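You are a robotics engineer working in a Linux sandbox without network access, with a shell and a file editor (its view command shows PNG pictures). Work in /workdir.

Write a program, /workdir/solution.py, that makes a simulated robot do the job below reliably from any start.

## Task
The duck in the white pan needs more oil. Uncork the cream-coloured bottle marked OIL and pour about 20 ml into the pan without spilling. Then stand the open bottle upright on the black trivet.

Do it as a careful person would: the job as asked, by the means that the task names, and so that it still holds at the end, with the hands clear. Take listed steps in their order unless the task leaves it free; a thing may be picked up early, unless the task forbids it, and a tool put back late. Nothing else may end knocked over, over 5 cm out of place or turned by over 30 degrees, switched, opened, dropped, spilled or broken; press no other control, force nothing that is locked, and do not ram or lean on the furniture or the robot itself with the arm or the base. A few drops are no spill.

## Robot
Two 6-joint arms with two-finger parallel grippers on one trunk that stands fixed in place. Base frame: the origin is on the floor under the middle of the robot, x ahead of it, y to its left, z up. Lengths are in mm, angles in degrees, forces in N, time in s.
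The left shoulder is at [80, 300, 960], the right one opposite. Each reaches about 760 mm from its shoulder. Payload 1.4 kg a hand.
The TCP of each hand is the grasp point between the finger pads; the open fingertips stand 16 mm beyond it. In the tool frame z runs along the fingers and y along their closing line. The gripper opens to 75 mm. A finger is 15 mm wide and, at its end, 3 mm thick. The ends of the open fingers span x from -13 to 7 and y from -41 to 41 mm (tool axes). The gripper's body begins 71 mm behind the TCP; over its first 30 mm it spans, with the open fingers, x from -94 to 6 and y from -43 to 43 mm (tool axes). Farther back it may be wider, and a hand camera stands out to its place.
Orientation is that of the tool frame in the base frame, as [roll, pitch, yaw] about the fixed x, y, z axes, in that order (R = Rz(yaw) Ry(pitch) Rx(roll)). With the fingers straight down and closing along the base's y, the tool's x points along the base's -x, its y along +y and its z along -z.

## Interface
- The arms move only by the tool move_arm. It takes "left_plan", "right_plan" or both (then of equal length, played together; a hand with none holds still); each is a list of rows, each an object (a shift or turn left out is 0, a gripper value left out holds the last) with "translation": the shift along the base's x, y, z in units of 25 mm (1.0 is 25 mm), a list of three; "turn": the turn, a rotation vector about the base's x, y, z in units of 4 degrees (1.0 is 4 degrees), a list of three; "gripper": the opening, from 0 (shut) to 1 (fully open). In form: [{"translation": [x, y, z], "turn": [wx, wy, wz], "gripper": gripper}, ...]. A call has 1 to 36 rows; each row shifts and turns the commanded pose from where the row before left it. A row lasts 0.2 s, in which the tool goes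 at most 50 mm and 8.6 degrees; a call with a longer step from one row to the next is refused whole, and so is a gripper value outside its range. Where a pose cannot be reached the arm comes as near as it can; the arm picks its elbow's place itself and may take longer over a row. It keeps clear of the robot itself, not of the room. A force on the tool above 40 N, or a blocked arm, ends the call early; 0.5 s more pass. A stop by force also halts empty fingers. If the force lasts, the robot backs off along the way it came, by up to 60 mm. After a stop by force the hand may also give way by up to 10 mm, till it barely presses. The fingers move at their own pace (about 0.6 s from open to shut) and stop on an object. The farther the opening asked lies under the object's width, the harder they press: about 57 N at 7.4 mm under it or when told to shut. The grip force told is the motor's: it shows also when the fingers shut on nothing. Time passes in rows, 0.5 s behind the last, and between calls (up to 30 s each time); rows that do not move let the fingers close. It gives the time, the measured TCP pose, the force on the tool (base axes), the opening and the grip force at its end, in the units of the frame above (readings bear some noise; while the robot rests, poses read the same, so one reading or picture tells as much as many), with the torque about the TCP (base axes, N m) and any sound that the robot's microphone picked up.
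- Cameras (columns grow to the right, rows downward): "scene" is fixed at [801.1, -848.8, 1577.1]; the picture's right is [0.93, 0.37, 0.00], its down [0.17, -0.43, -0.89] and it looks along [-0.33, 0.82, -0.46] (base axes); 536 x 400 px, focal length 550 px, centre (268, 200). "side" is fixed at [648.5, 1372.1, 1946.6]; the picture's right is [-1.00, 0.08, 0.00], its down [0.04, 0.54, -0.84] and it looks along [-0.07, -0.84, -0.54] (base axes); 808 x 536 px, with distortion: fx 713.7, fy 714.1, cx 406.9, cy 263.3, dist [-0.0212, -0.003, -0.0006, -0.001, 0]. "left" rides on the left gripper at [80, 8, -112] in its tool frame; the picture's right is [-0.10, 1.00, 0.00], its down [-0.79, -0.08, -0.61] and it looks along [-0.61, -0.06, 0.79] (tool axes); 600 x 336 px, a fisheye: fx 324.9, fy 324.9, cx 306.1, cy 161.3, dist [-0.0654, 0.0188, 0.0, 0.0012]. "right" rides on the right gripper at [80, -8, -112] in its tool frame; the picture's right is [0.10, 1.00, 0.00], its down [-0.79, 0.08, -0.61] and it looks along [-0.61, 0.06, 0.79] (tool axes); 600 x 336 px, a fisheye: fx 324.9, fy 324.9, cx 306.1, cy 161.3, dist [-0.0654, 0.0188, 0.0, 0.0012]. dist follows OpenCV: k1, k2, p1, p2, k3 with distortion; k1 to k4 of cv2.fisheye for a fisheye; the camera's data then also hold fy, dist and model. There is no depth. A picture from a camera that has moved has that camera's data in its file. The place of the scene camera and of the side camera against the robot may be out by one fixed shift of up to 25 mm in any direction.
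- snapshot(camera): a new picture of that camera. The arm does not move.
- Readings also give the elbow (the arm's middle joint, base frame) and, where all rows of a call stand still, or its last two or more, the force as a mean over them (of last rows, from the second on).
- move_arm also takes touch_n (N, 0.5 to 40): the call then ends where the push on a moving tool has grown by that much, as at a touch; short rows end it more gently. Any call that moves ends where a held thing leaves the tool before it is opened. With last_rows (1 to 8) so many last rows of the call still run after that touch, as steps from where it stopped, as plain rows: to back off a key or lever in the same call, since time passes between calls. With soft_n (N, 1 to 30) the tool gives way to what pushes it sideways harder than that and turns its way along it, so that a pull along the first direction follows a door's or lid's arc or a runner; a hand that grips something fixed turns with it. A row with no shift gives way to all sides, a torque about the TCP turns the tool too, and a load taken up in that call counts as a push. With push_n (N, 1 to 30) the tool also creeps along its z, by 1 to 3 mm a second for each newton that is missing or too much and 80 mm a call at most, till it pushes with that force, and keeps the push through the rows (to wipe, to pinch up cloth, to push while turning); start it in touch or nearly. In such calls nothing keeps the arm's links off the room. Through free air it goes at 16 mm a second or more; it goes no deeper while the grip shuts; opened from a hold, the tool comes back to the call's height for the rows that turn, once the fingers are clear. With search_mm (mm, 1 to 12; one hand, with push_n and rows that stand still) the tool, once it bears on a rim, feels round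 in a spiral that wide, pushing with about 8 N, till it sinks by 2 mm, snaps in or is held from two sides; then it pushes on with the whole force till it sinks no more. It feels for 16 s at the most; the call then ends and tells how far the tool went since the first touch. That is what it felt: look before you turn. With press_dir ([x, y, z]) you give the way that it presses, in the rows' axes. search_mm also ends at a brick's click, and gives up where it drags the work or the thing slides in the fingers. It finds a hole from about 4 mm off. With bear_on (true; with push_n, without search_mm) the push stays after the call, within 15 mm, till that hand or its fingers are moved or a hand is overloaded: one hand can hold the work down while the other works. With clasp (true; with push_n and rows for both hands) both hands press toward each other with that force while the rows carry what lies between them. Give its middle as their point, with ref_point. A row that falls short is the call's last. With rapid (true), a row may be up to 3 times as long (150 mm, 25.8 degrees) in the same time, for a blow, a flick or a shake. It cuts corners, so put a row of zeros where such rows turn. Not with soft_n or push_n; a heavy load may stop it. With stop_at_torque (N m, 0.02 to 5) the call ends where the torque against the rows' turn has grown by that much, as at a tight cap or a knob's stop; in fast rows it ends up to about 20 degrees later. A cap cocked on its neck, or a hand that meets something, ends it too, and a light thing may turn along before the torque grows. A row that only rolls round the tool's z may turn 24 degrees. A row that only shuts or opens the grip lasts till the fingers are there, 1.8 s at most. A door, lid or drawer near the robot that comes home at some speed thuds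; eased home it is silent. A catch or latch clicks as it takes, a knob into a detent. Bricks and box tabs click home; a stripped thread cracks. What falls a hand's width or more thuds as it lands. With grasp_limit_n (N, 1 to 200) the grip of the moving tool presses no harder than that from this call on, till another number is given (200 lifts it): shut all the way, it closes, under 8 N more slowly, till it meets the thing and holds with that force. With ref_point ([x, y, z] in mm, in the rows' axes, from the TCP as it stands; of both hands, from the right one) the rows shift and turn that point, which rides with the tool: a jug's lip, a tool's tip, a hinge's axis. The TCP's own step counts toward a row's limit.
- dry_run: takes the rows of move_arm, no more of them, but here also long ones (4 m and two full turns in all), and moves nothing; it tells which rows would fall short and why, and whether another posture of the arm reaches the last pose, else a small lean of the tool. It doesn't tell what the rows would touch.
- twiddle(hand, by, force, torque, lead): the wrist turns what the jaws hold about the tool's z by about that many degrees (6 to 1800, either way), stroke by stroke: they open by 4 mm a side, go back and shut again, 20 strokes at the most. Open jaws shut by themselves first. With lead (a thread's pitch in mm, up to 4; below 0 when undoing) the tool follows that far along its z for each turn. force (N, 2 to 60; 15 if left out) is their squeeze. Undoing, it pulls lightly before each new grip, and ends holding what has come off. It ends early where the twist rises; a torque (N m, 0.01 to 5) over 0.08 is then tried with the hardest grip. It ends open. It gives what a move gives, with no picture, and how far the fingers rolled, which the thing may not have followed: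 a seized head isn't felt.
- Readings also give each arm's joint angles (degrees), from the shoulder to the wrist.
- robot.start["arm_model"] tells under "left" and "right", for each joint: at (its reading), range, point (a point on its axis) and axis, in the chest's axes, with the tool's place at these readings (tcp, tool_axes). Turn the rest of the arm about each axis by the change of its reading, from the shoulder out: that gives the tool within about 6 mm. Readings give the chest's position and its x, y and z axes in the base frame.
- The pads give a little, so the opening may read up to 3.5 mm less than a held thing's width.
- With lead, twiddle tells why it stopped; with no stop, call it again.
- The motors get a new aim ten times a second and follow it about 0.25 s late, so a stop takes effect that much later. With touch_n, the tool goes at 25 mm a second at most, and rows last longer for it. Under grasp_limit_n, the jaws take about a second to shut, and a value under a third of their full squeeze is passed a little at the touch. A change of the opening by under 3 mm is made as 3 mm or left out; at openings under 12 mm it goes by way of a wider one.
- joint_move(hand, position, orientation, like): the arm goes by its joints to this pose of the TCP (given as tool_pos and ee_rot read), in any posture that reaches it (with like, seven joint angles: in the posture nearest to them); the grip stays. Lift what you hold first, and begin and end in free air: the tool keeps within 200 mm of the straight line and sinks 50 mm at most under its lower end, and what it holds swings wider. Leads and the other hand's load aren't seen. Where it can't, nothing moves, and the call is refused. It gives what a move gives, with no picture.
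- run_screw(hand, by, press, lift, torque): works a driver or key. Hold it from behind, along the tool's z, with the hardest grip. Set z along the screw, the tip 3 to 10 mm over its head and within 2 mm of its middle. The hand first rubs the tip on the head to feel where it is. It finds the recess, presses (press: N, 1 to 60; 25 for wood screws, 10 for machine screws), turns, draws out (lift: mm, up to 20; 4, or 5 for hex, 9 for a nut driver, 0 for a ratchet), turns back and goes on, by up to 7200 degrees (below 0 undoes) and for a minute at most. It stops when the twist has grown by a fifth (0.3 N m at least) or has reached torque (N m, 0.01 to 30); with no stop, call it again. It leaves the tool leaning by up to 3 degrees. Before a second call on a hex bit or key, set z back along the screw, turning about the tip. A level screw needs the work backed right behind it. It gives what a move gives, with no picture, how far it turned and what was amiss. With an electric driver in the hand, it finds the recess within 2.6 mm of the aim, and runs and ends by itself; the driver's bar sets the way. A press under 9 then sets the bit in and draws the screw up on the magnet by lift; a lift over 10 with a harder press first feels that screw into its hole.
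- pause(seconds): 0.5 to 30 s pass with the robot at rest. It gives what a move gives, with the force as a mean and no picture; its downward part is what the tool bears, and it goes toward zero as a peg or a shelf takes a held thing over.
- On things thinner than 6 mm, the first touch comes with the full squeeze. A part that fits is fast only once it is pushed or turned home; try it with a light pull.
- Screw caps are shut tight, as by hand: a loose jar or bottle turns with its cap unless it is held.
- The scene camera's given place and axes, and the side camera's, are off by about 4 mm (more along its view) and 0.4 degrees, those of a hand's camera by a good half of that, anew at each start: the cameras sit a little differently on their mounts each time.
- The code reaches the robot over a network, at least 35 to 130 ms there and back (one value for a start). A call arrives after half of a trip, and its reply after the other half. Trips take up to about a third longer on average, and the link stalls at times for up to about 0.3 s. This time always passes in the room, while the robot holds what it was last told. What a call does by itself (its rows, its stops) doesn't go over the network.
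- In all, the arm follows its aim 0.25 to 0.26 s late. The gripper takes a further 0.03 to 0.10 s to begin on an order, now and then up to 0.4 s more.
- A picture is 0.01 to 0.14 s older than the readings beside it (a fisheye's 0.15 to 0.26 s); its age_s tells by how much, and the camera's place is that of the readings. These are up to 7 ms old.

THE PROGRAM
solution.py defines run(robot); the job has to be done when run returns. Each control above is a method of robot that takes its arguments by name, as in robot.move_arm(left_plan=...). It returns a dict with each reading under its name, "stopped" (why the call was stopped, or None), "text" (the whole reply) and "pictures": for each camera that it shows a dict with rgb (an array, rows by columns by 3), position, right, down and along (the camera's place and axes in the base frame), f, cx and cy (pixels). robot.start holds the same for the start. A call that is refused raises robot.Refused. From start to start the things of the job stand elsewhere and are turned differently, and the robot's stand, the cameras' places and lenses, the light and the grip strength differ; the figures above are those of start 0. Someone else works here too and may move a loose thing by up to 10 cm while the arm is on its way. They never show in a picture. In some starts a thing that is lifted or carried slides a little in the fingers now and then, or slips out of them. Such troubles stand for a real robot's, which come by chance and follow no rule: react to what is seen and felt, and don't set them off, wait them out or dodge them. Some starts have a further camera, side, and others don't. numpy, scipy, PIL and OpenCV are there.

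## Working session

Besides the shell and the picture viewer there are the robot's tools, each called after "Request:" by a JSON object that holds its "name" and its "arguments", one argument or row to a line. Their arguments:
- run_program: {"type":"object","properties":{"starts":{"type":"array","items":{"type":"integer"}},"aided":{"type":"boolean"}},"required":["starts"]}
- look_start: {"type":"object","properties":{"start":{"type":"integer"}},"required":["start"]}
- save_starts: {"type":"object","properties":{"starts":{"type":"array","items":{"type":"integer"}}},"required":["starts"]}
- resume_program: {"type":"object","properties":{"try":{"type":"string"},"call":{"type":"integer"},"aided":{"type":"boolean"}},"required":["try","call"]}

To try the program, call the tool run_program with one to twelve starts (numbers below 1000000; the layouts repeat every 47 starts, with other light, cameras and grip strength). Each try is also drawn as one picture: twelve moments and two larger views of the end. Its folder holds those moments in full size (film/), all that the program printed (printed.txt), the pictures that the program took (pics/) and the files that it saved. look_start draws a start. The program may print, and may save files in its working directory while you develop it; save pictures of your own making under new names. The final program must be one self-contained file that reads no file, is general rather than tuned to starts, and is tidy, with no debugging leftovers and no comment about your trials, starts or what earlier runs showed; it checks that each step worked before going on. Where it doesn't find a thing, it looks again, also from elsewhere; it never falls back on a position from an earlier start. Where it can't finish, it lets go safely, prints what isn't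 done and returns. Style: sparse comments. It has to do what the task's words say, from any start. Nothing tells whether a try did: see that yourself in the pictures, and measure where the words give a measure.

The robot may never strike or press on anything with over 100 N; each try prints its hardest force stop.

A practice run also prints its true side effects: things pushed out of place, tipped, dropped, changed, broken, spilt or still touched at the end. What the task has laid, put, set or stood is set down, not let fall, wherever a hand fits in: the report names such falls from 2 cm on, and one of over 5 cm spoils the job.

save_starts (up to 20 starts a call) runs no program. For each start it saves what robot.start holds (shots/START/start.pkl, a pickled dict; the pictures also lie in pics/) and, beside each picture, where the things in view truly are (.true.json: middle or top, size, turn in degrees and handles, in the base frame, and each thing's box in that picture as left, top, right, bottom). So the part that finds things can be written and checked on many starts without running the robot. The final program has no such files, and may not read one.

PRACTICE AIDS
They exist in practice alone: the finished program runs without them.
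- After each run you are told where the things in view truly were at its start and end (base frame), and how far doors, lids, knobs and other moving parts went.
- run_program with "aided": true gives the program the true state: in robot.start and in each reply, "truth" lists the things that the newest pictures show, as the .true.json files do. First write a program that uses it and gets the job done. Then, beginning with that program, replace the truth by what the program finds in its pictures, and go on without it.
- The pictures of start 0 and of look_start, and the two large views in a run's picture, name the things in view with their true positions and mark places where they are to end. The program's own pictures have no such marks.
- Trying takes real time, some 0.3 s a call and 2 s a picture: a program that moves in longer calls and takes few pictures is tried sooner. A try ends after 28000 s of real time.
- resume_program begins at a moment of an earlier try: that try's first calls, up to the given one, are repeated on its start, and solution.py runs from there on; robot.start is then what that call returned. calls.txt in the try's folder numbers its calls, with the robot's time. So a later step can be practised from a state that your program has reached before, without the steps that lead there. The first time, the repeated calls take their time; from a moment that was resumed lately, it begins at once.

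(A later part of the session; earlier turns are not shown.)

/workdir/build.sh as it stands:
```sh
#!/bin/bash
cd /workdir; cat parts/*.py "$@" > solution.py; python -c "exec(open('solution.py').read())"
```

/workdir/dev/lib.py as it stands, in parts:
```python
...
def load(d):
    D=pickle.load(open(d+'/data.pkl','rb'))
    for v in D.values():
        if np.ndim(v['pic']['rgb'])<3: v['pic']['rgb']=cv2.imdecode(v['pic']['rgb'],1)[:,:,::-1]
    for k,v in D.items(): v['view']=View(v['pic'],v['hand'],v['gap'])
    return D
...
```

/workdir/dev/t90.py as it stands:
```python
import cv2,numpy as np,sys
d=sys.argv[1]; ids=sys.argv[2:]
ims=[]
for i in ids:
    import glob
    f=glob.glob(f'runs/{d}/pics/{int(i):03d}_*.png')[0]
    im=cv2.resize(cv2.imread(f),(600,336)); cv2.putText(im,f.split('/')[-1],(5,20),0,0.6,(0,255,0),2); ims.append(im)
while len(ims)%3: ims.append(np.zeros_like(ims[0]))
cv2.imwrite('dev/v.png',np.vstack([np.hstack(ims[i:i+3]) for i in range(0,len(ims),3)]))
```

View /workdir/dev/v.png

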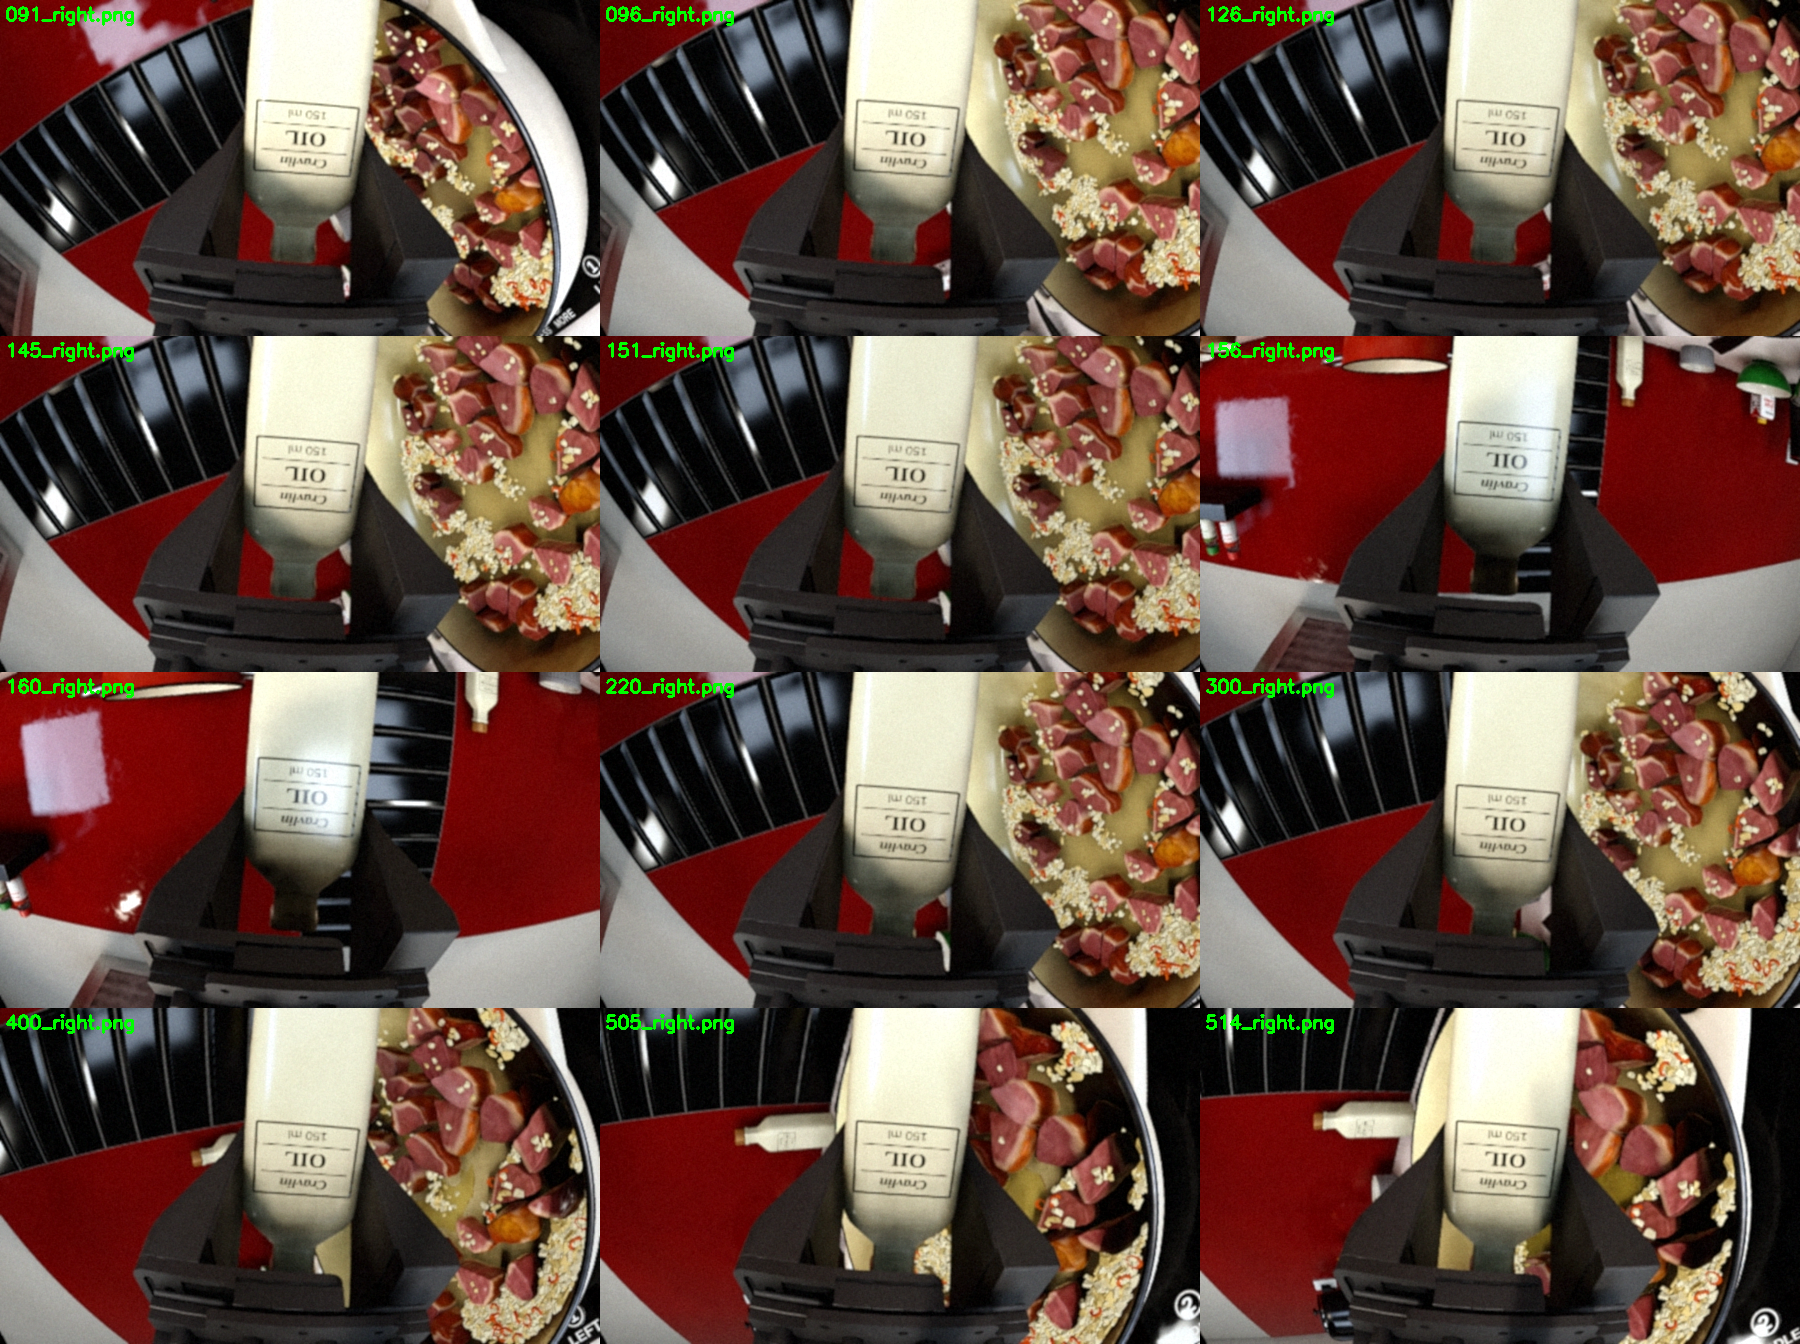

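```bash
cd /workdir; ls dev | tr '\n' ' '; echo; cat dev/build.sh; sed -n 500,543p solution.py
```

```text
base.py bott.png cam.py corked.pkl counter.py crops.pkl doses.txt ducks.pkl dump.py dump2.py exp.py exp.sh exp1.py exp2.py fits.py fl.py fs.py hazard.py held.pkl held2.pkl held_set.py kin.py layouts.npy lib.py mkc.py mkh.py mkp.py mkprobe.py mkw.py mont.py nopour.py onset.py opt.py p_dump.py p_onset.py p_pull.py parts_v1 parts_v10 parts_v11 parts_v12 parts_v2 parts_v3 parts_v4 parts_v5 parts_v6 parts_v7 parts_v8 parts_v9 pc pour.sh probe.py quick.py rim.py rims.pkl rp scan.py scan2.py scene0.png scene1.png sets.pkl show.py side0.png skew.py solution_036.py solution_059.py solution_077.py solution_101.py solution_110.py stress.py stress2.py sum.sh t1.py t10.py t100.py t11.py t12.py t13.py t14.py t15.py t16.py t17.py t18.py t19.py t2.py t20.py t21.py t22.py t23.pkl t23.py t24.py t25.py t26.py t27.py t28.py t29.pkl t29.py t3.py t30.py t31.py t32.py t33.py t34.py t35.py t36.py t37.py t38.pkl t38.py t39.py t4.py t40.py t41.py t42.py t43.py t44.py t45.py t46.py t47.py t48.py t49.py t5.py t50.py t51.py t52.py t53.py t54.py t55.py t56.py t57.py t58.py t59.py t6.py t60.py t61.py t62.py t63.py t64.py t65.py t66.py t67.pkl t67.py t68.py t69.py t7.py t70.py t71.py t72.py t73.py t74.py t75.py t76.py t77.py t8.py t80.py t81.py t82.py t83.py t84.py t85.py t86.py t87.py t88.py t89.pkl t89.py t9.py t90.py t91.pkl t91.py t92.py t93.py t94.py t95.py t96.py t97.py t98.py t99.py table.py total.py trace.py uncork_only.py v.png v1.png v_prev.png v_t76.png v_t88.png watch z.py z2.py 
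    return np.sqrt(np.percentile(sample(view.tensor, view.project(points))[:, :2].sum(-1), 99))


# ---------------------------------------------------------------- the oil

def change(first, second):
    """How much each pixel's yellowness differs between two pictures, exposure and shake aside."""
    dark, bright = sorted((first, second), key=np.mean)
    levels = [np.percentile(rgb[::2, ::2], np.linspace(0, 100, 41), axis=(0, 1)) for rgb in (dark, bright)]
    dark = np.dstack([np.interp(dark[..., c], levels[0][:, c], levels[1][:, c]) for c in range(3)])
    a, b = (gaussian_filter(rgb @ [0.25, 0.25, -1], (0.8, 1.6)) for rgb in (dark, bright))
    differs, slope = np.abs(a - b), np.hypot(*np.gradient((a + b) / 2))
    steep = slope > np.percentile(slope, 97)
    shake = np.percentile(differs[steep] / slope[steep], 75)
    return differs - 2 * shake * maximum_filter(slope, 3)


def flicker(views, bottle):
    """How much stirs under the tipped bottle's neck from each picture, taken at rest, to the next."""
    corners = np.array([bottle[0] + height * bottle[1][:, 2] - drop * UP
                        for height, drop in ((122, 5), (160, 5), (164, 45), (122, 45))])
    pixels = np.round(views[0].project(corners)).astype(np.int32)
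    region = cv2.fillPoly(np.zeros(views[0].rgb.shape[:2], np.uint8), [pixels], 1) > 0
    return [change(a.rgb, b.rgb)[region].max(initial=0) for a, b in zip(views, views[1:])]


def yellowing(before, after, rim):
    """How much yellower the bare floor in the pan's middle has become, against the rest of it."""
    steps = np.arange(-100, 101, 2.0)
    points, radius = rim + plane(steps, steps, -PAN_DEPTH), np.hypot(*np.meshgrid(steps, steps))
    old, new = (gaussian_filter(np.log(sample(view.rgb, view.project(points)) + 8), (1, 1, 0)) for view in (before, after))
    seen = minimum_filter(before.sees(points) & after.sees(points), 5) & (radius < 100)
    bare = seen & (radius < 80)
    if bare.sum() < 200:
        return 0.0
    for unlike, share in ((maximum_filter(old @ [1, -1, 0], 5), 25),
                          (maximum_filter(old.mean(-1), 5) - minimum_filter(old.mean(-1), 5), 40)):
        bare &= unlike <= np.percentile(unlike[bare], share)
    rise = (new - old) @ [0, 1, -1]
    return np.percentile(rise[bare], 75) - np.median(rise[seen])


# ---------------------------------------------------------------- motion
cat: dev/build.sh: No such file or directory
```

```bash
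cd /workdir; cat > dev/t91.py <<'E'
import cv2,numpy as np,sys,glob,json,re
d=sys.argv[1]
fs=sorted(glob.glob(f'runs/{d}/pics/*_right.json'))
last=None
for f in fs:
    j=json.load(open(f)); r=np.array(j['right']); 
    a=np.array(j['along']); dn=np.array(j['down'])
    R_cam=np.c_[r,dn,a]
    T=np.c_[[0.10,1,0],[-0.79,0.08,-0.61],[-0.61,0.06,0.79]]
    u,s,vt=np.linalg.svd(R_cam@np.linalg.inv(T)); R=u@vt
    ax=R@np.array([np.cos(np.radians(14)),0,-np.sin(np.radians(14))])
    t=np.degrees(np.arccos(ax[2]))
    if t>60 and (last is None or abs(t-last)>0.06): print(f.split('/')[-1][:3],round(t,1),j['position'],end=' | ')
    last=t
E
python dev/t91.py 110_start1207
```

```text
000 78.5 [162.4, -474.2, 1143.3] | 005 107.0 [199.9, -257.9, 1163.3] | 008 127.1 [244.2, -94.2, 1139.0] | 011 135.2 [273.7, -101.9, 1067.7] | 015 136.0 [232.8, -125.3, 1060.7] | 020 153.7 [300.3, -133.5, 958.4] | 024 153.6 [291.1, -146.0, 957.3] | 027 153.7 [291.1, -146.2, 957.6] | 080 150.5 [328.6, -272.7, 1034.5] | 084 155.5 [581.7, -281.4, 1066.1] | 090 102.1 [622.6, -348.3, 1080.0] | 096 101.2 [631.5, -298.4, 1103.4] | 109 101.1 [631.8, -298.0, 1103.5] | 116 100.7 [631.7, -298.0, 1104.0] | 122 100.3 [632.3, -298.8, 1104.6] | 128 99.9 [632.3, -298.4, 1104.9] | 134 99.3 [632.5, -298.7, 1106.1] | 141 98.9 [632.8, -298.7, 1106.5] | 147 98.3 [633.1, -298.9, 1107.5] | 156 150.3 [427.8, -295.0, 1125.3] | 160 157.5 [580.1, -269.5, 1084.0] | 165 102.5 [625.0, -339.7, 1083.1] | 182 154.0 [306.4, -216.6, 961.4] | 189 128.1 [215.0, -255.0, 1140.4] | 191 136.5 [243.8, -243.2, 1068.6] | 196 155.8 [316.5, -209.8, 961.4] | 199 156.2 [300.2, -214.2, 957.7] | 201 156.3 [300.2, -214.1, 957.7] | 205 157.1 [304.3, -213.3, 1044.8] | 209 156.0 [582.4, -279.4, 1076.3] | 214 98.5 [626.4, -360.8, 1098.4] | 220 96.7 [631.6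, -310.4, 1115.9] | 223 96.8 [631.6, -309.4, 1115.1] | 227 96.7 [631.8, -309.2, 1114.8] | 242 95.9 [632.7, -310.3, 1106.8] | 248 95.7 [632.7, -310.1, 1107.3] | 254 95.0 [633.4, -310.3, 1110.5] | 260 94.6 [633.8, -309.9, 1111.1] | 266 94.2 [634.0, -310.2, 1112.2] | 272 93.8 [634.3, -310.4, 1112.9] | 279 93.4 [635.5, -310.8, 1113.3] | 285 93.0 [635.9, -310.4, 1113.7] | 291 92.5 [636.0, -310.5, 1112.9] | 297 91.9 [636.2, -309.8, 1112.9] | 303 91.3 [636.5, -310.3, 1114.1] | 316 90.7 [636.7, -310.2, 1113.9] | 322 90.1 [637.1, -310.4, 1114.8] | 330 89.2 [637.4, -309.8, 1106.7] | 336 88.9 [637.6, -310.3, 1108.0] | 342 88.7 [638.4, -309.8, 1109.8] | 349 88.1 [638.4, -309.8, 1110.8] | 361 87.6 [638.9, -309.7, 1111.7] | 367 86.9 [640.4, -309.6, 1111.5] | 373 86.5 [640.4, -309.9, 1112.4] | 382 85.7 [641.1, -309.3, 1104.1] | 388 85.5 [641.7, -309.4, 1106.1] | 396 85.0 [642.5, -309.4, 1099.4] | 402 80.3 [645.6, -308.1, 1105.8] | 408 79.7 [646.2, -307.9, 1106.9] | 417 79.2 [646.6, -307.9, 1100.0] | 423 78.8 [647.0, -307.8, 1100.7] | 431 78.5 [648.4, -307.1, 1093.4] | 437 77.9 [648.8, -306.7, 1094.8] | 450 77.3 [649.4, -306.8, 1095.9] | 456 76.7 [649.9, -306.4, 1096.1] | 462 76.1 [650.2, -306.3, 1097.1] | 468 75.5 [650.3, -305.9, 1098.4] | 482 74.8 [651.1, -305.3, 1088.4] | 489 74.4 [651.8, -305.3, 1090.5] | 501 73.8 [652.2, -304.8, 1091.7] | 510 68.5 [657.1, -301.7, 1091.4] | 518 151.2 [443.5, -322.2, 1085.3] | 521 153.3 [351.1, -59.1, 1086.9] | 539 131.3 [271.3, -114.1, 1154.2] | 
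```

```bash
cd /workdir; cat > dev/t101.py <<'E'
import numpy as np,sys,glob,json
T=np.c_[[0.10,1,0],[-0.79,0.08,-0.61],[-0.61,0.06,0.79]]
def tilts(d):
    out=[]
    for f in sorted(glob.glob(f'{d}/pics/*_right.json')):
        j=json.load(open(f))
        u,s,vt=np.linalg.svd(np.c_[j['right'],j['down'],j['along']]@np.linalg.inv(T)); R=u@vt
        ax=R@np.array([np.cos(np.radians(14)),0,np.sin(np.radians(14))])
        out.append((int(f.split('/')[-1].split('_')[0]),180-np.degrees(np.arccos(ax[2])),j['position']))
    return out
if __name__=='__main__':
  for d in sorted(glob.glob('/workdir/runs/'+sys.argv[1])):
    o=[x for x in tilts(d) if 66<x[1]<125 and x[2][0]>520]
    jumps=[(b[0],round(a[1],1),round(b[1],1)) for a,b in zip(o,o[1:]) if b[1]-a[1]>2.5 and b[0]-a[0]<6]
    sags=sum(1 for a,b in zip(o,o[1:]) if a[2][2]-b[2][2]>4 and b[0]-a[0]<6 and abs(b[1]-a[1])<2 and abs(a[2][1]-b[2][1])<3)
    if o: print(d.split('/')[-1],'first',round(o[0][1],1),'max',round(max(x[1] for x in o),1),'jumps',jumps,'sags',sags)
E
python dev/t101.py '110*'; cat build.sh; ls; cat dev/doses.txt | tail -30
```

```text
110_start1200 first 70.2 max 91.8 jumps [(131, np.float64(70.2), np.float64(73.5)), (336, np.float64(87.7), np.float64(91.8))] sags 0
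110_start1201 first 73.6 max 91.2 jumps [(91, np.float64(73.6), np.float64(77.2)), (230, np.float64(86.3), np.float64(91.2))] sags 0
110_start1202 first 71.9 max 93.3 jumps [(93, np.float64(71.9), np.float64(75.1)), (289, np.float64(88.8), np.float64(93.3))] sags 0
110_start1203 first 69.3 max 88.9 jumps [(103, np.float64(69.3), np.float64(72.9)), (280, np.float64(85.0), np.float64(88.9))] sags 0
110_start1204 first 70.4 max 92.8 jumps [(95, np.float64(70.4), np.float64(73.8)), (296, np.float64(87.8), np.float64(92.8))] sags 0
110_start1205 first 71.4 max 90.3 jumps [(101, np.float64(71.4), np.float64(74.9)), (264, np.float64(85.9), np.float64(90.3))] sags 0
110_start1206 first 69.7 max 95.9 jumps [(97, np.float64(69.7), np.float64(72.6)), (366, np.float64(91.4), np.float64(95.9))] sags 0
110_start1207 first 70.7 max 101.4 jumps [(96, np.float64(70.7), np.float64(73.8)), (220, np.float64(74.7), np.float64(78.6)), (402, np.float64(87.8), np.float64(92.6)), (510, np.float64(96.9), np.float64(101.4))] sags 7
110_start1208 first 71.2 max 92.6 jumps [(96, np.float64(71.2), np.float64(74.6)), (284, np.float64(87.6), np.float64(92.6))] sags 0
110_start1209 first 68.6 max 93.0 jumps [(92, np.float64(68.6), np.float64(72.0)), (324, np.float64(88.1), np.float64(92.8))] sags 0
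110_start1210 first 74.7 max 96.9 jumps [(168, np.float64(74.7), np.float64(78.0)), (379, np.float64(92.9), np.float64(96.9))] sags 0
110_start1211 first 68.7 max 90.7 jumps [(113, np.float64(68.7), np.float64(72.2)), (313, np.float64(86.4), np.float64(90.7))] sags 0
#!/bin/bash
cd /workdir; cat parts/*.py "$@" > solution.py; python -c "exec(open('solution.py').read())"
build.sh
dev
parts
pics
runs
shots
solution.py
start0
t29.pkl
run105 left after pour: 1045 82, 1046 83, 1047 64, 1048 70, 1049 70, 1050 73, 1051 73, 1052 56, 1053 70, 1054 58
run106 invalid (dump only to 96 deg); run107 = totals
run107 totals: 1045 104, 1046 103, 1047 81, 1048 89, 1049 85, 1050 91, 1051 94, 1052 75, 1053 89, 1054 75
doses with DOSE_TILT 4.65 (run105): 22 20 17 19 15 18 21 19 19 17
run108: DOSE_TILT 4.85
run108 doses (4.85): 23 17 15 22 17 18 21 21 20 18
run109: DOSE_TILT 4.9*gap/46
run109 doses (final dosing): 21 19 19 18 17 20 19 21 23 19; 1050 piece on hob; run110 = final clean build on 1200-1211
```

```bash
cd /workdir; ls parts; cat dev/p_dump.py; echo ----; cat dev/dump2.py; echo ----; cat dev/trace.py; echo ----; cat dev/total.py; echo ---; cat dev/lib.py | head -60; sed -n 330,504p runs/110_start1207/calls.txt | grep -v snapshot | tr '\n' ';'
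```

```text
1_geo.py
2_vision.py
3_motion.py
4_job.py
import numpy as np
from scipy.spatial.transform import Rotation as Ro
def run(robot):
    S={'x':robot.start}
    def axes(): return Ro.from_euler('xyz',S['x']['right_ee_rot'],degrees=True).as_matrix()
    def move(shift=(0,0,0),turn=(0,0,0),n=2):
        row={'translation':(np.array(shift)/25/n).tolist(),'turn':(np.array(turn)/4/n).tolist()}
        S['x']=x=robot.move_arm(right_plan=[row]*n+[{'translation':[0,0,0]}])
        if x['stopped']: print(x['stopped'])
    p=lambda:np.array(S['x']['right_tool_pos'])
    move((0,0,max(0,1130-p()[2])),n=3)
    move(np.array([500,-230,1120])-p(),n=12)
    move(turn=-85*axes()[:,2],n=14); move((0,0,1010-p()[2]),n=5)
    for i in range(3): move(turn=-15*axes()[:,2],n=8)
    S['x']=robot.pause(seconds=7); print(S['x']['right_finger_gap'],p())
    move((0,0,100),n=4); move(turn=130*axes()[:,2],n=20)
----


# ---- development only: empty the bottle on the counter, to measure what was left
def dump(self):
    arms=self.arms; robot=arms.robot
    def axes(): return arms.pose('right')[1]
    def move(shift=(0,0,0),turn=(0,0,0),n=2):
        row={'translation':(np.array(shift)/25/n).tolist(),'turn':(np.array(turn)/4/n).tolist()}
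        arms.reading=x=robot.move_arm(right_plan=[row]*n+[{'translation':[0,0,0]}])
        if x['stopped']: print(x['stopped'])
    p=lambda:arms.pose('right')[0]
    move((0,0,max(0,1130-p()[2])),n=3)
    move(np.array([500,-230,1120])-p(),n=12)
    move(turn=-85*axes()[:,2],n=14); move((0,0,1010-p()[2]),n=5)
    for i in range(3): move(turn=-15*axes()[:,2],n=8)
    arms.wait(7); print('gap',arms.gap('right'),'grip %.0f'%inverse(self.held)[0][2],'dumped at %.0f'%self.tilt(),'tilts',np.round(TILTS[-4:],2))
    move((0,0,100),n=4); move(turn=130*axes()[:,2],n=20)
TILTS=[]
_roll=Job.roll
def roll(self,angle):
    _roll(self,angle); TILTS.append(self.tilt())
Job.roll=roll
Job.stand_on_trivet=dump
----


# ---- development only
import pickle, functools
np.set_printoptions(precision=1,suppress=True,linewidth=220)
CMD={}; DATA={}; STATE={'t':0,'truth':[]}
def LOG(*a):
    with open('log.txt','a') as f: print('%6.1f'%STATE['t'],*a,file=f)
def thing(T,name):
    L=[t for t in T or [] if t['name']==name and 'centre' in t]
    return L[0] if L else None
def brief(x):
    if isinstance(x,View): return 'view%d'%x.n
    if isinstance(x,tuple) and len(x)==2 and getattr(x[1],'shape',0)==(3,3): return '<%s z%s h%.0f>'%(x[0],(x[1][:,2]*57.3)[:2],bearing(x[1][:,0]))
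    if isinstance(x,(tuple,list)): return '('+' '.join(brief(y) for y in x[:4])+')'
    if isinstance(x,(float,np.floating)): return '%.3f'%x
    if callable(x): return ''
    return str(x) if np.size(x)<7 else '..'
class Spy:
    def __init__(s,r): s.r=r; s.start=r.start; s.Refused=r.Refused; CMD.update({h:np.array(r.start[h+'_tool_pos']) for h in ('left','right')})
    def __getattr__(s,k):
        def f(**kw):
            x=getattr(s.r,k)(**kw); STATE['t']=x.get('t',STATE['t']); STATE['last']=x
            if x.get('truth'): STATE['truth']=x['truth']
            if k=='move_arm':
                for h in ('left','right'):
                    if x['stopped']: CMD[h]=None
                    if CMD.get(h) is not None: CMD[h]=CMD[h]+25*np.sum([r.get('translation',[0,0,0]) for r in kw.get(h+'_plan',[{}])],0)
            if k!='snapshot':
                extra=[l for l in x['text'].split('\n') if l and not l.startswith(('t:','left_','right_','chest','left joints','right joints','stops so far'))]
                if extra or x['stopped']: LOG('   !',x['stopped'],extra)
            return x
        return f
_look=Arms.look
def look(self,camera):
    v=_look(self,camera); v.n=len(DATA); x=STATE['last']
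    DATA[v.n]=dict(pic=x['pictures'][camera],hand=v.hand,gap=v.gap,truth=x.get('truth'),camera=camera,t=STATE['t'],calls=[])
    return v
Arms.look=look
def wrap_vision(name):
    f=globals()[name]
    def g(view,*a,**k):
        r=f(view,*a,**k); DATA[view.n]['calls'].append((name,[x for x in a if not isinstance(x,list) or len(x)>2],r))
        tr=thing(DATA[view.n]['truth'],{'find_trivet':'trivet','find_pan':'shallow casserole pan'}.get(name,'oil bottle'))
        LOG('  see',name,view.n,DATA[view.n]['camera'],brief(r),'' if not tr or name=='clutter' else 'true %s %s %s'%(tr['centre'],tr['yaw'],tr['tilt']))
        return r
    globals()[name]=g
for n in ('search_bottle','measure_corked','measure_close','measure_open','measure_held','find_trivet','find_pan','clutter','measure_rim'): wrap_vision(n)
_play=Arms.play
def play(self,paths,marks,**k):
    try: _play(self,paths,marks,**k)
    finally:
        for h in paths:
            p,R=self.pose(h); LOG('    ',h,'%d/%.0f'%(len(marks)-1,max(marks)),p,'head %.0f pitch %.1f'%(bearing(R[:,2]),-np.degrees(np.arcsin(R[2,2]))),'gap',self.gap(h),'F',self.reading[h+'_contact_force'],'q',self.joints(h).round(),'' if CMD.get(h) is None else (CMD[h]-p).round())
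Arms.play=play
def wrap_job(cls,name):
    f=getattr(cls,name)
    def g(self,*a,**k):
        LOG('>',name,*map(brief,a)); r=f(self,*a,**k); LOG('<',name,brief(r)); return r
    setattr(cls,name,g)
for n,f in list(vars(Job).items()):
    if callable(f) and not isinstance(f,staticmethod) and n not in ('__init__','vantage','ease','bottle','tilt','over','upright','holding','over_pan','watch','roll'): wrap_job(Job,n)
for n in ('grip','lower'): wrap_job(Arms,n)
_flicker=flicker
def flicker(views,bottle):
    r=_flicker(views,bottle); tr=thing(DATA[views[-1].n]['truth'],'oil bottle')
    LOG('  flicker',views[0].n,'t','','tilt %.1f'%lean(bottle[1][:,2]),[int(round(x)) for x in r],'' if not tr else 'true %s %s read %s'%(tr['centre'],tr['tilt'],bottle[0]+76*bottle[1][:,2]))
    for v in views: DATA[v.n]['pic']=dict(DATA[v.n]['pic'],rgb=cv2.imencode('.png',np.asarray(DATA[v.n]['pic']['rgb'])[:,:,2::-1])[1]); DATA[v.n]['bottle']=bottle; DATA[v.n]['first']=views[0].n
    return r
_yellowing=yellowing
def yellowing(a,b,rim):
    r=_yellowing(a,b,rim); LOG('  yellowing',a.n,b.n,'%.3f'%r); DATA[b.n]['rim']=rim; return r
_run=run
def run(robot):
    try: _run(Spy(robot))
    finally: pickle.dump(DATA,open('data.pkl','wb'))
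----
def no_pour(self):
    self.find_trivet(); self.secure(); self.find_pan()
    self.arms.go(0.8, right=self.over_pan(0, ASIDE))
    self.arms.shift(0.5, right=(np.zeros(3), -3 * self.arms.pose('right')[1][:, 2]))
Job.pour=no_pour
---
import sys,pickle,glob,time,json,os
sys.path.insert(0,'/workdir/dev')
exec(open('/workdir/parts/1_geo.py').read()); exec(open('/workdir/parts/2_vision.py').read())
from mont import mont
np.set_printoptions(precision=1,suppress=True,linewidth=200)
def thing(T,name):
    L=[t for t in T or [] if t['name']==name and 'centre' in t]
    return L[0] if L else None
def draw(view,shapes,pose,label='',size=300,col=(0,255,0),flip=True,tall=2):
    px=outline(shapes,pose,view)[1] if pose else []
    if len(px)==0: px=view.middle[None]
    c=(px.min(0)+px.max(0))/2; h=max(np.ptp(px,axis=0).max()*0.6,20); k=size*tall/(2*h)
    M=np.array([[k,0,size/2-k*c[0]],[0,k,size*tall/2-k*c[1]]])
    im=cv2.warpAffine(view.rgb[:,:,::-1].astype(np.uint8),M,(size,int(tall*size)),flags=cv2.INTER_CUBIC)
    for p in px@M[:,:2].T+M[:,2]: cv2.circle(im,tuple(int(round(x)) for x in p),1,col,-1)
    if flip and view.hand is not None: im=im[::-1,::-1].copy()
    for i,l in enumerate(label.split('\n')): cv2.putText(im,l,(3,16+18*i),0,0.5,(255,0,255),2)
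    return im
def load(d):
    D=pickle.load(open(d+'/data.pkl','rb'))
    for v in D.values():
        if np.ndim(v['pic']['rgb'])<3: v['pic']['rgb']=cv2.imdecode(v['pic']['rgb'],1)[:,:,::-1]
    for k,v in D.items(): v['view']=View(v['pic'],v['hand'],v['gap'])
    return D
def calls(pattern,name):
    for d in sorted(glob.glob('/workdir/runs/'+pattern)):
        if not os.path.exists(d+'/data.pkl'): continue
        for k,v in load(d).items():
            for c in v.get('calls',[]):
                if c[0]==name: yield os.path.basename(d).replace('start','s')+':%s'%k,v,c[1],c[2]
331 239.8 s move_arm;337 241.7 s move_arm;343 243.6 s move_arm;349 245.9 s move_arm;350 247.1 s move_arm;351 248.7 s pause;357 250.6 s move_arm;363 253.0 s move_arm;364 254.2 s move_arm;365 255.8 s pause;371 257.9 s move_arm;377 259.8 s move_arm;383 262.2 s move_arm;384 263.4 s move_arm;385 265.0 s pause;391 267.1 s move_arm;397 269.4 s move_arm;398 270.6 s move_arm;399 272.2 s pause;405 274.1 s move_arm;411 276.0 s move_arm;417 277.9 s move_arm;423 279.8 s move_arm;429 281.7 s move_arm;435 283.6 s move_arm;441 285.4 s move_arm;447 287.8 s move_arm;448 289.0 s move_arm;449 290.6 s pause;455 292.5 s move_arm;461 294.5 s move_arm;467 296.4 s move_arm;473 298.8 s move_arm;474 299.9 s move_arm;475 301.5 s pause;476 302.5 s move_arm;482 304.6 s pause;483 308.5 s move_arm;486 311.7 s move_arm;488 313.9 s move_arm;489 314.9 s move_arm;491 316.1 s move_arm;492 316.9 s move_arm;493 317.7 s move_arm;494 318.5 s move_arm;495 319.5 s move_arm;496 320.3 s move_arm;498 321.7 s move_arm;499 322.9 s move_arm;500 324.3 s move_arm;501 325.9 s move_arm;502 327.3 s move_arm;
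```

```bash
cd /workdir; python dev/t90.py 110_start1207 377 386 388 392 396 400 402 403 404 405 406 412
```

```text
(no output)
```

View /workdir/dev/v.png

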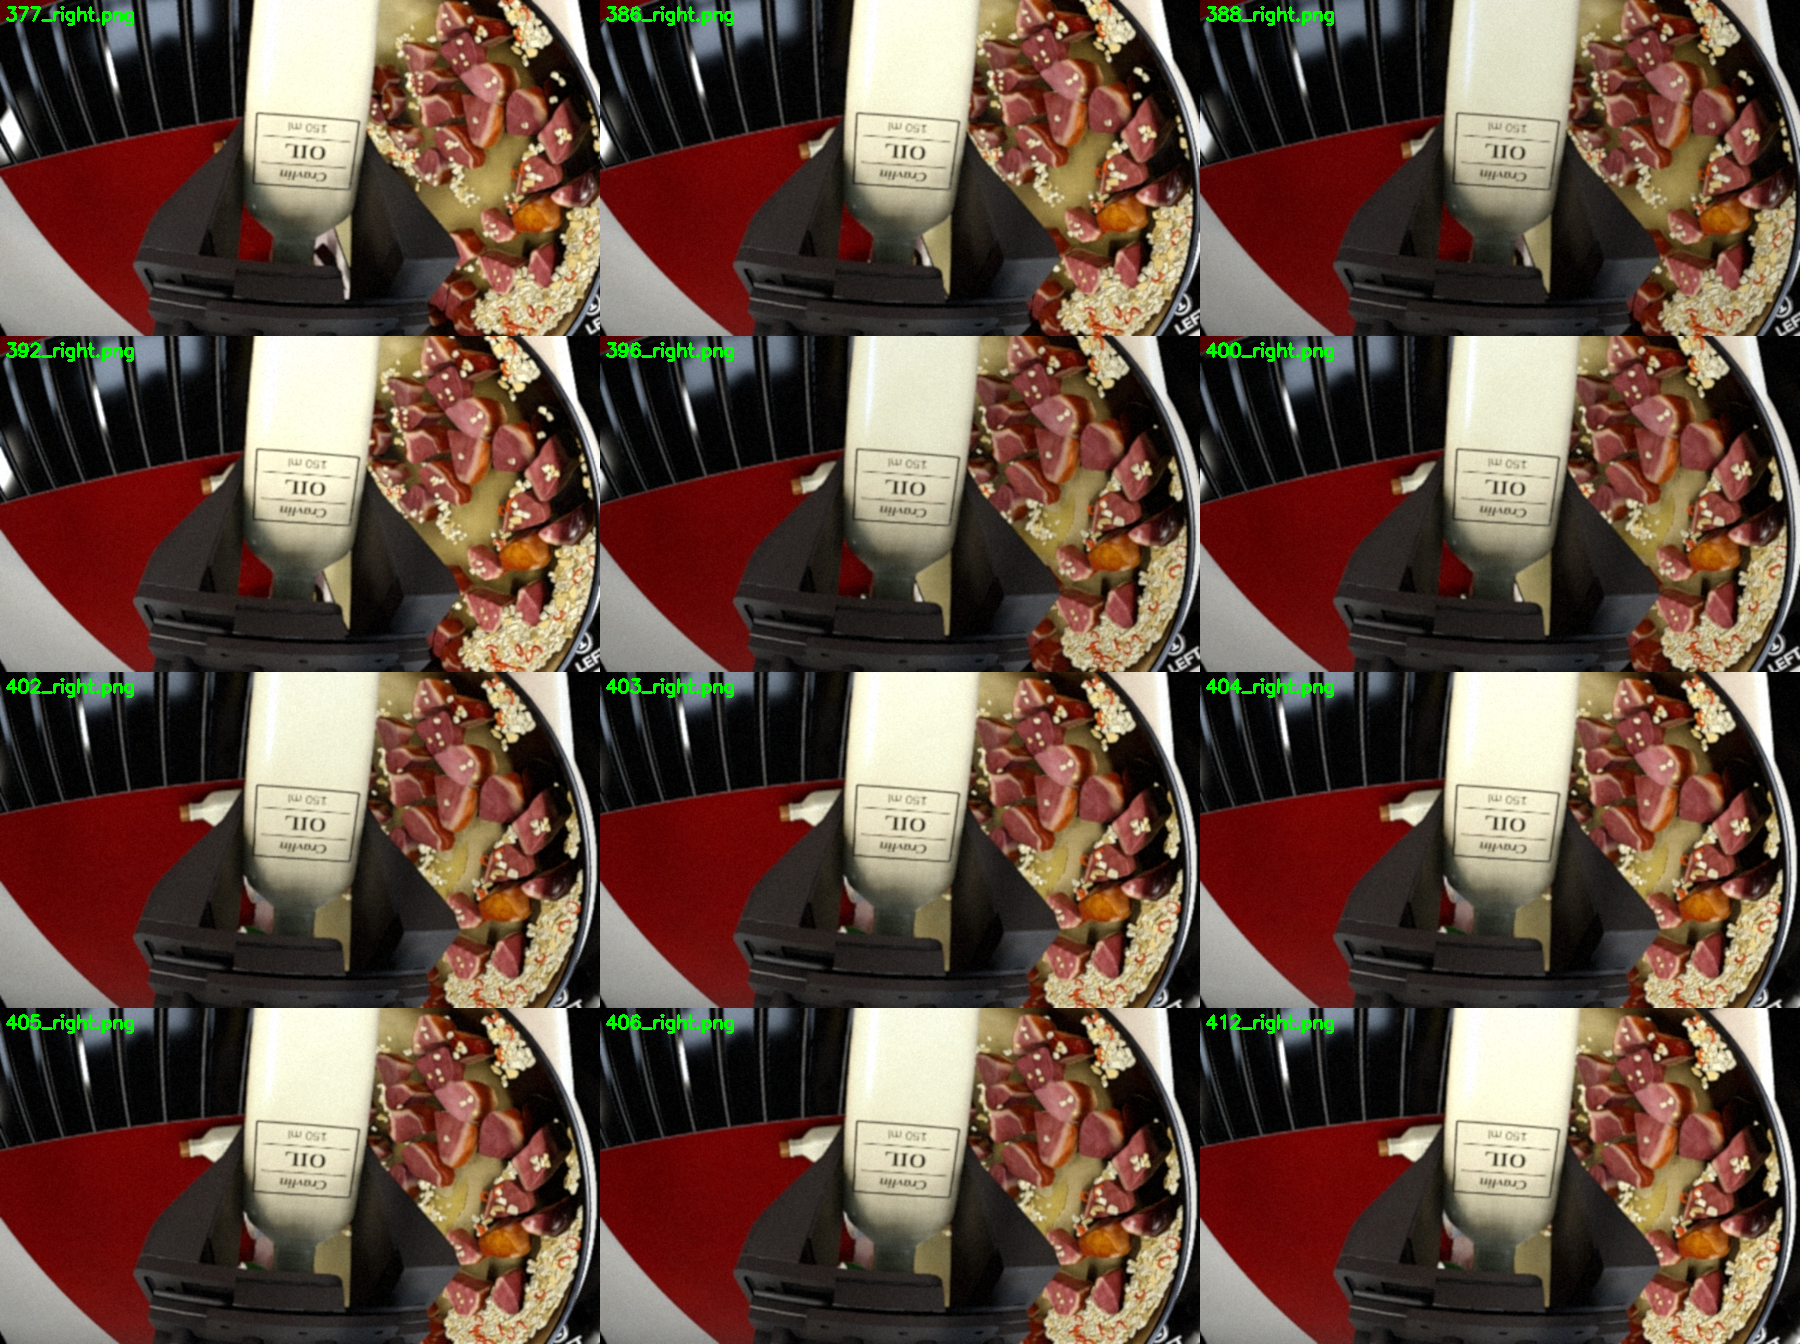

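```bash
cd /workdir; cat > dev/t102.py <<'E'
import cv2,numpy as np,sys,glob
d=sys.argv[1]; ids=sys.argv[2:]
ims=[]
for i in ids:
    f=glob.glob(f'runs/{d}/pics/{int(i):03d}_*.png')[0]
    im=cv2.resize(cv2.imread(f)[120:300,280:520],(480,360),interpolation=cv2.INTER_CUBIC); cv2.putText(im,f.split('/')[-1],(5,20),0,0.6,(0,255,0),2); ims.append(im)
while len(ims)%4: ims.append(np.zeros_like(ims[0]))
cv2.imwrite('dev/v.png',np.vstack([np.hstack(ims[i:i+4]) for i in range(0,len(ims),4)]))
E
python dev/t102.py 110_start1207 392 396 400 406 421 435 448 460 472 478 486 493 499 505 510 514
```

```text
(no output)
```

View /workdir/dev/v.png

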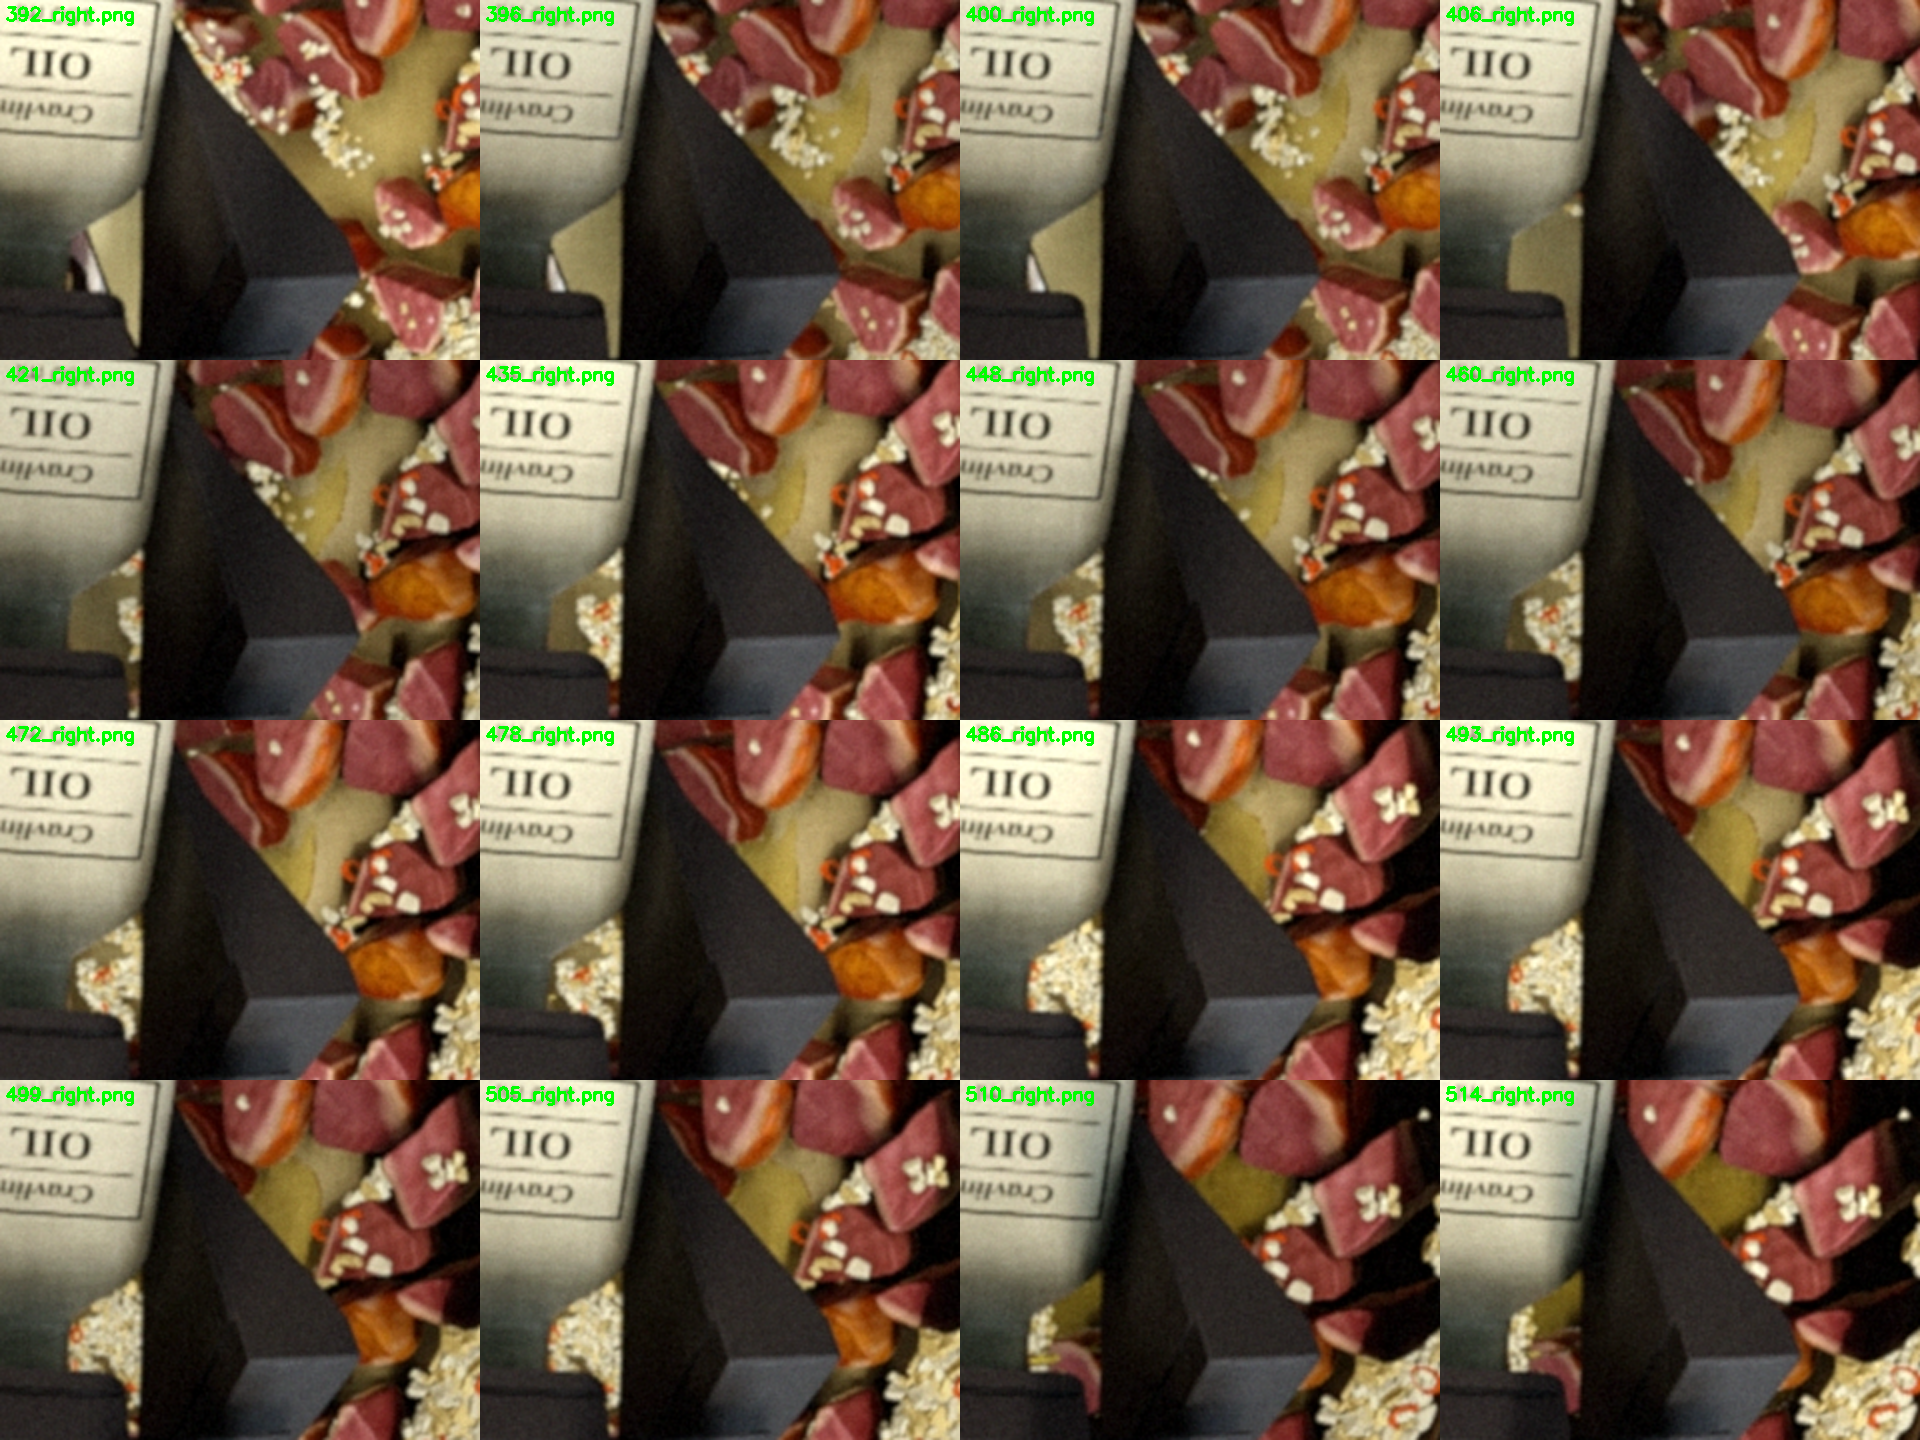

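```bash
cd /workdir; cat > dev/p_stop.py <<'E'
import numpy as np
from scipy.spatial.transform import Rotation as Ro
def run(robot):
    x=robot.start
    print(x['text'])
    for i in range(8):
        z=Ro.from_euler('xyz',x['right_ee_rot'],degrees=True).as_matrix()[:,2]
        x=robot.move_arm(right_plan=[{'translation':[0,0,0],'turn':(-0.5*z/4).tolist()},{'translation':[0,0,0]}])
        print(i,x['t'],x['stopped'],x['right_tool_pos'],x['right_ee_rot'],x['right_contact_force'],x['right_joint angles'])
        if x['stopped']: print(x['text'])
E
cp dev/p_stop.py solution.py
```

```text
(no output)
```

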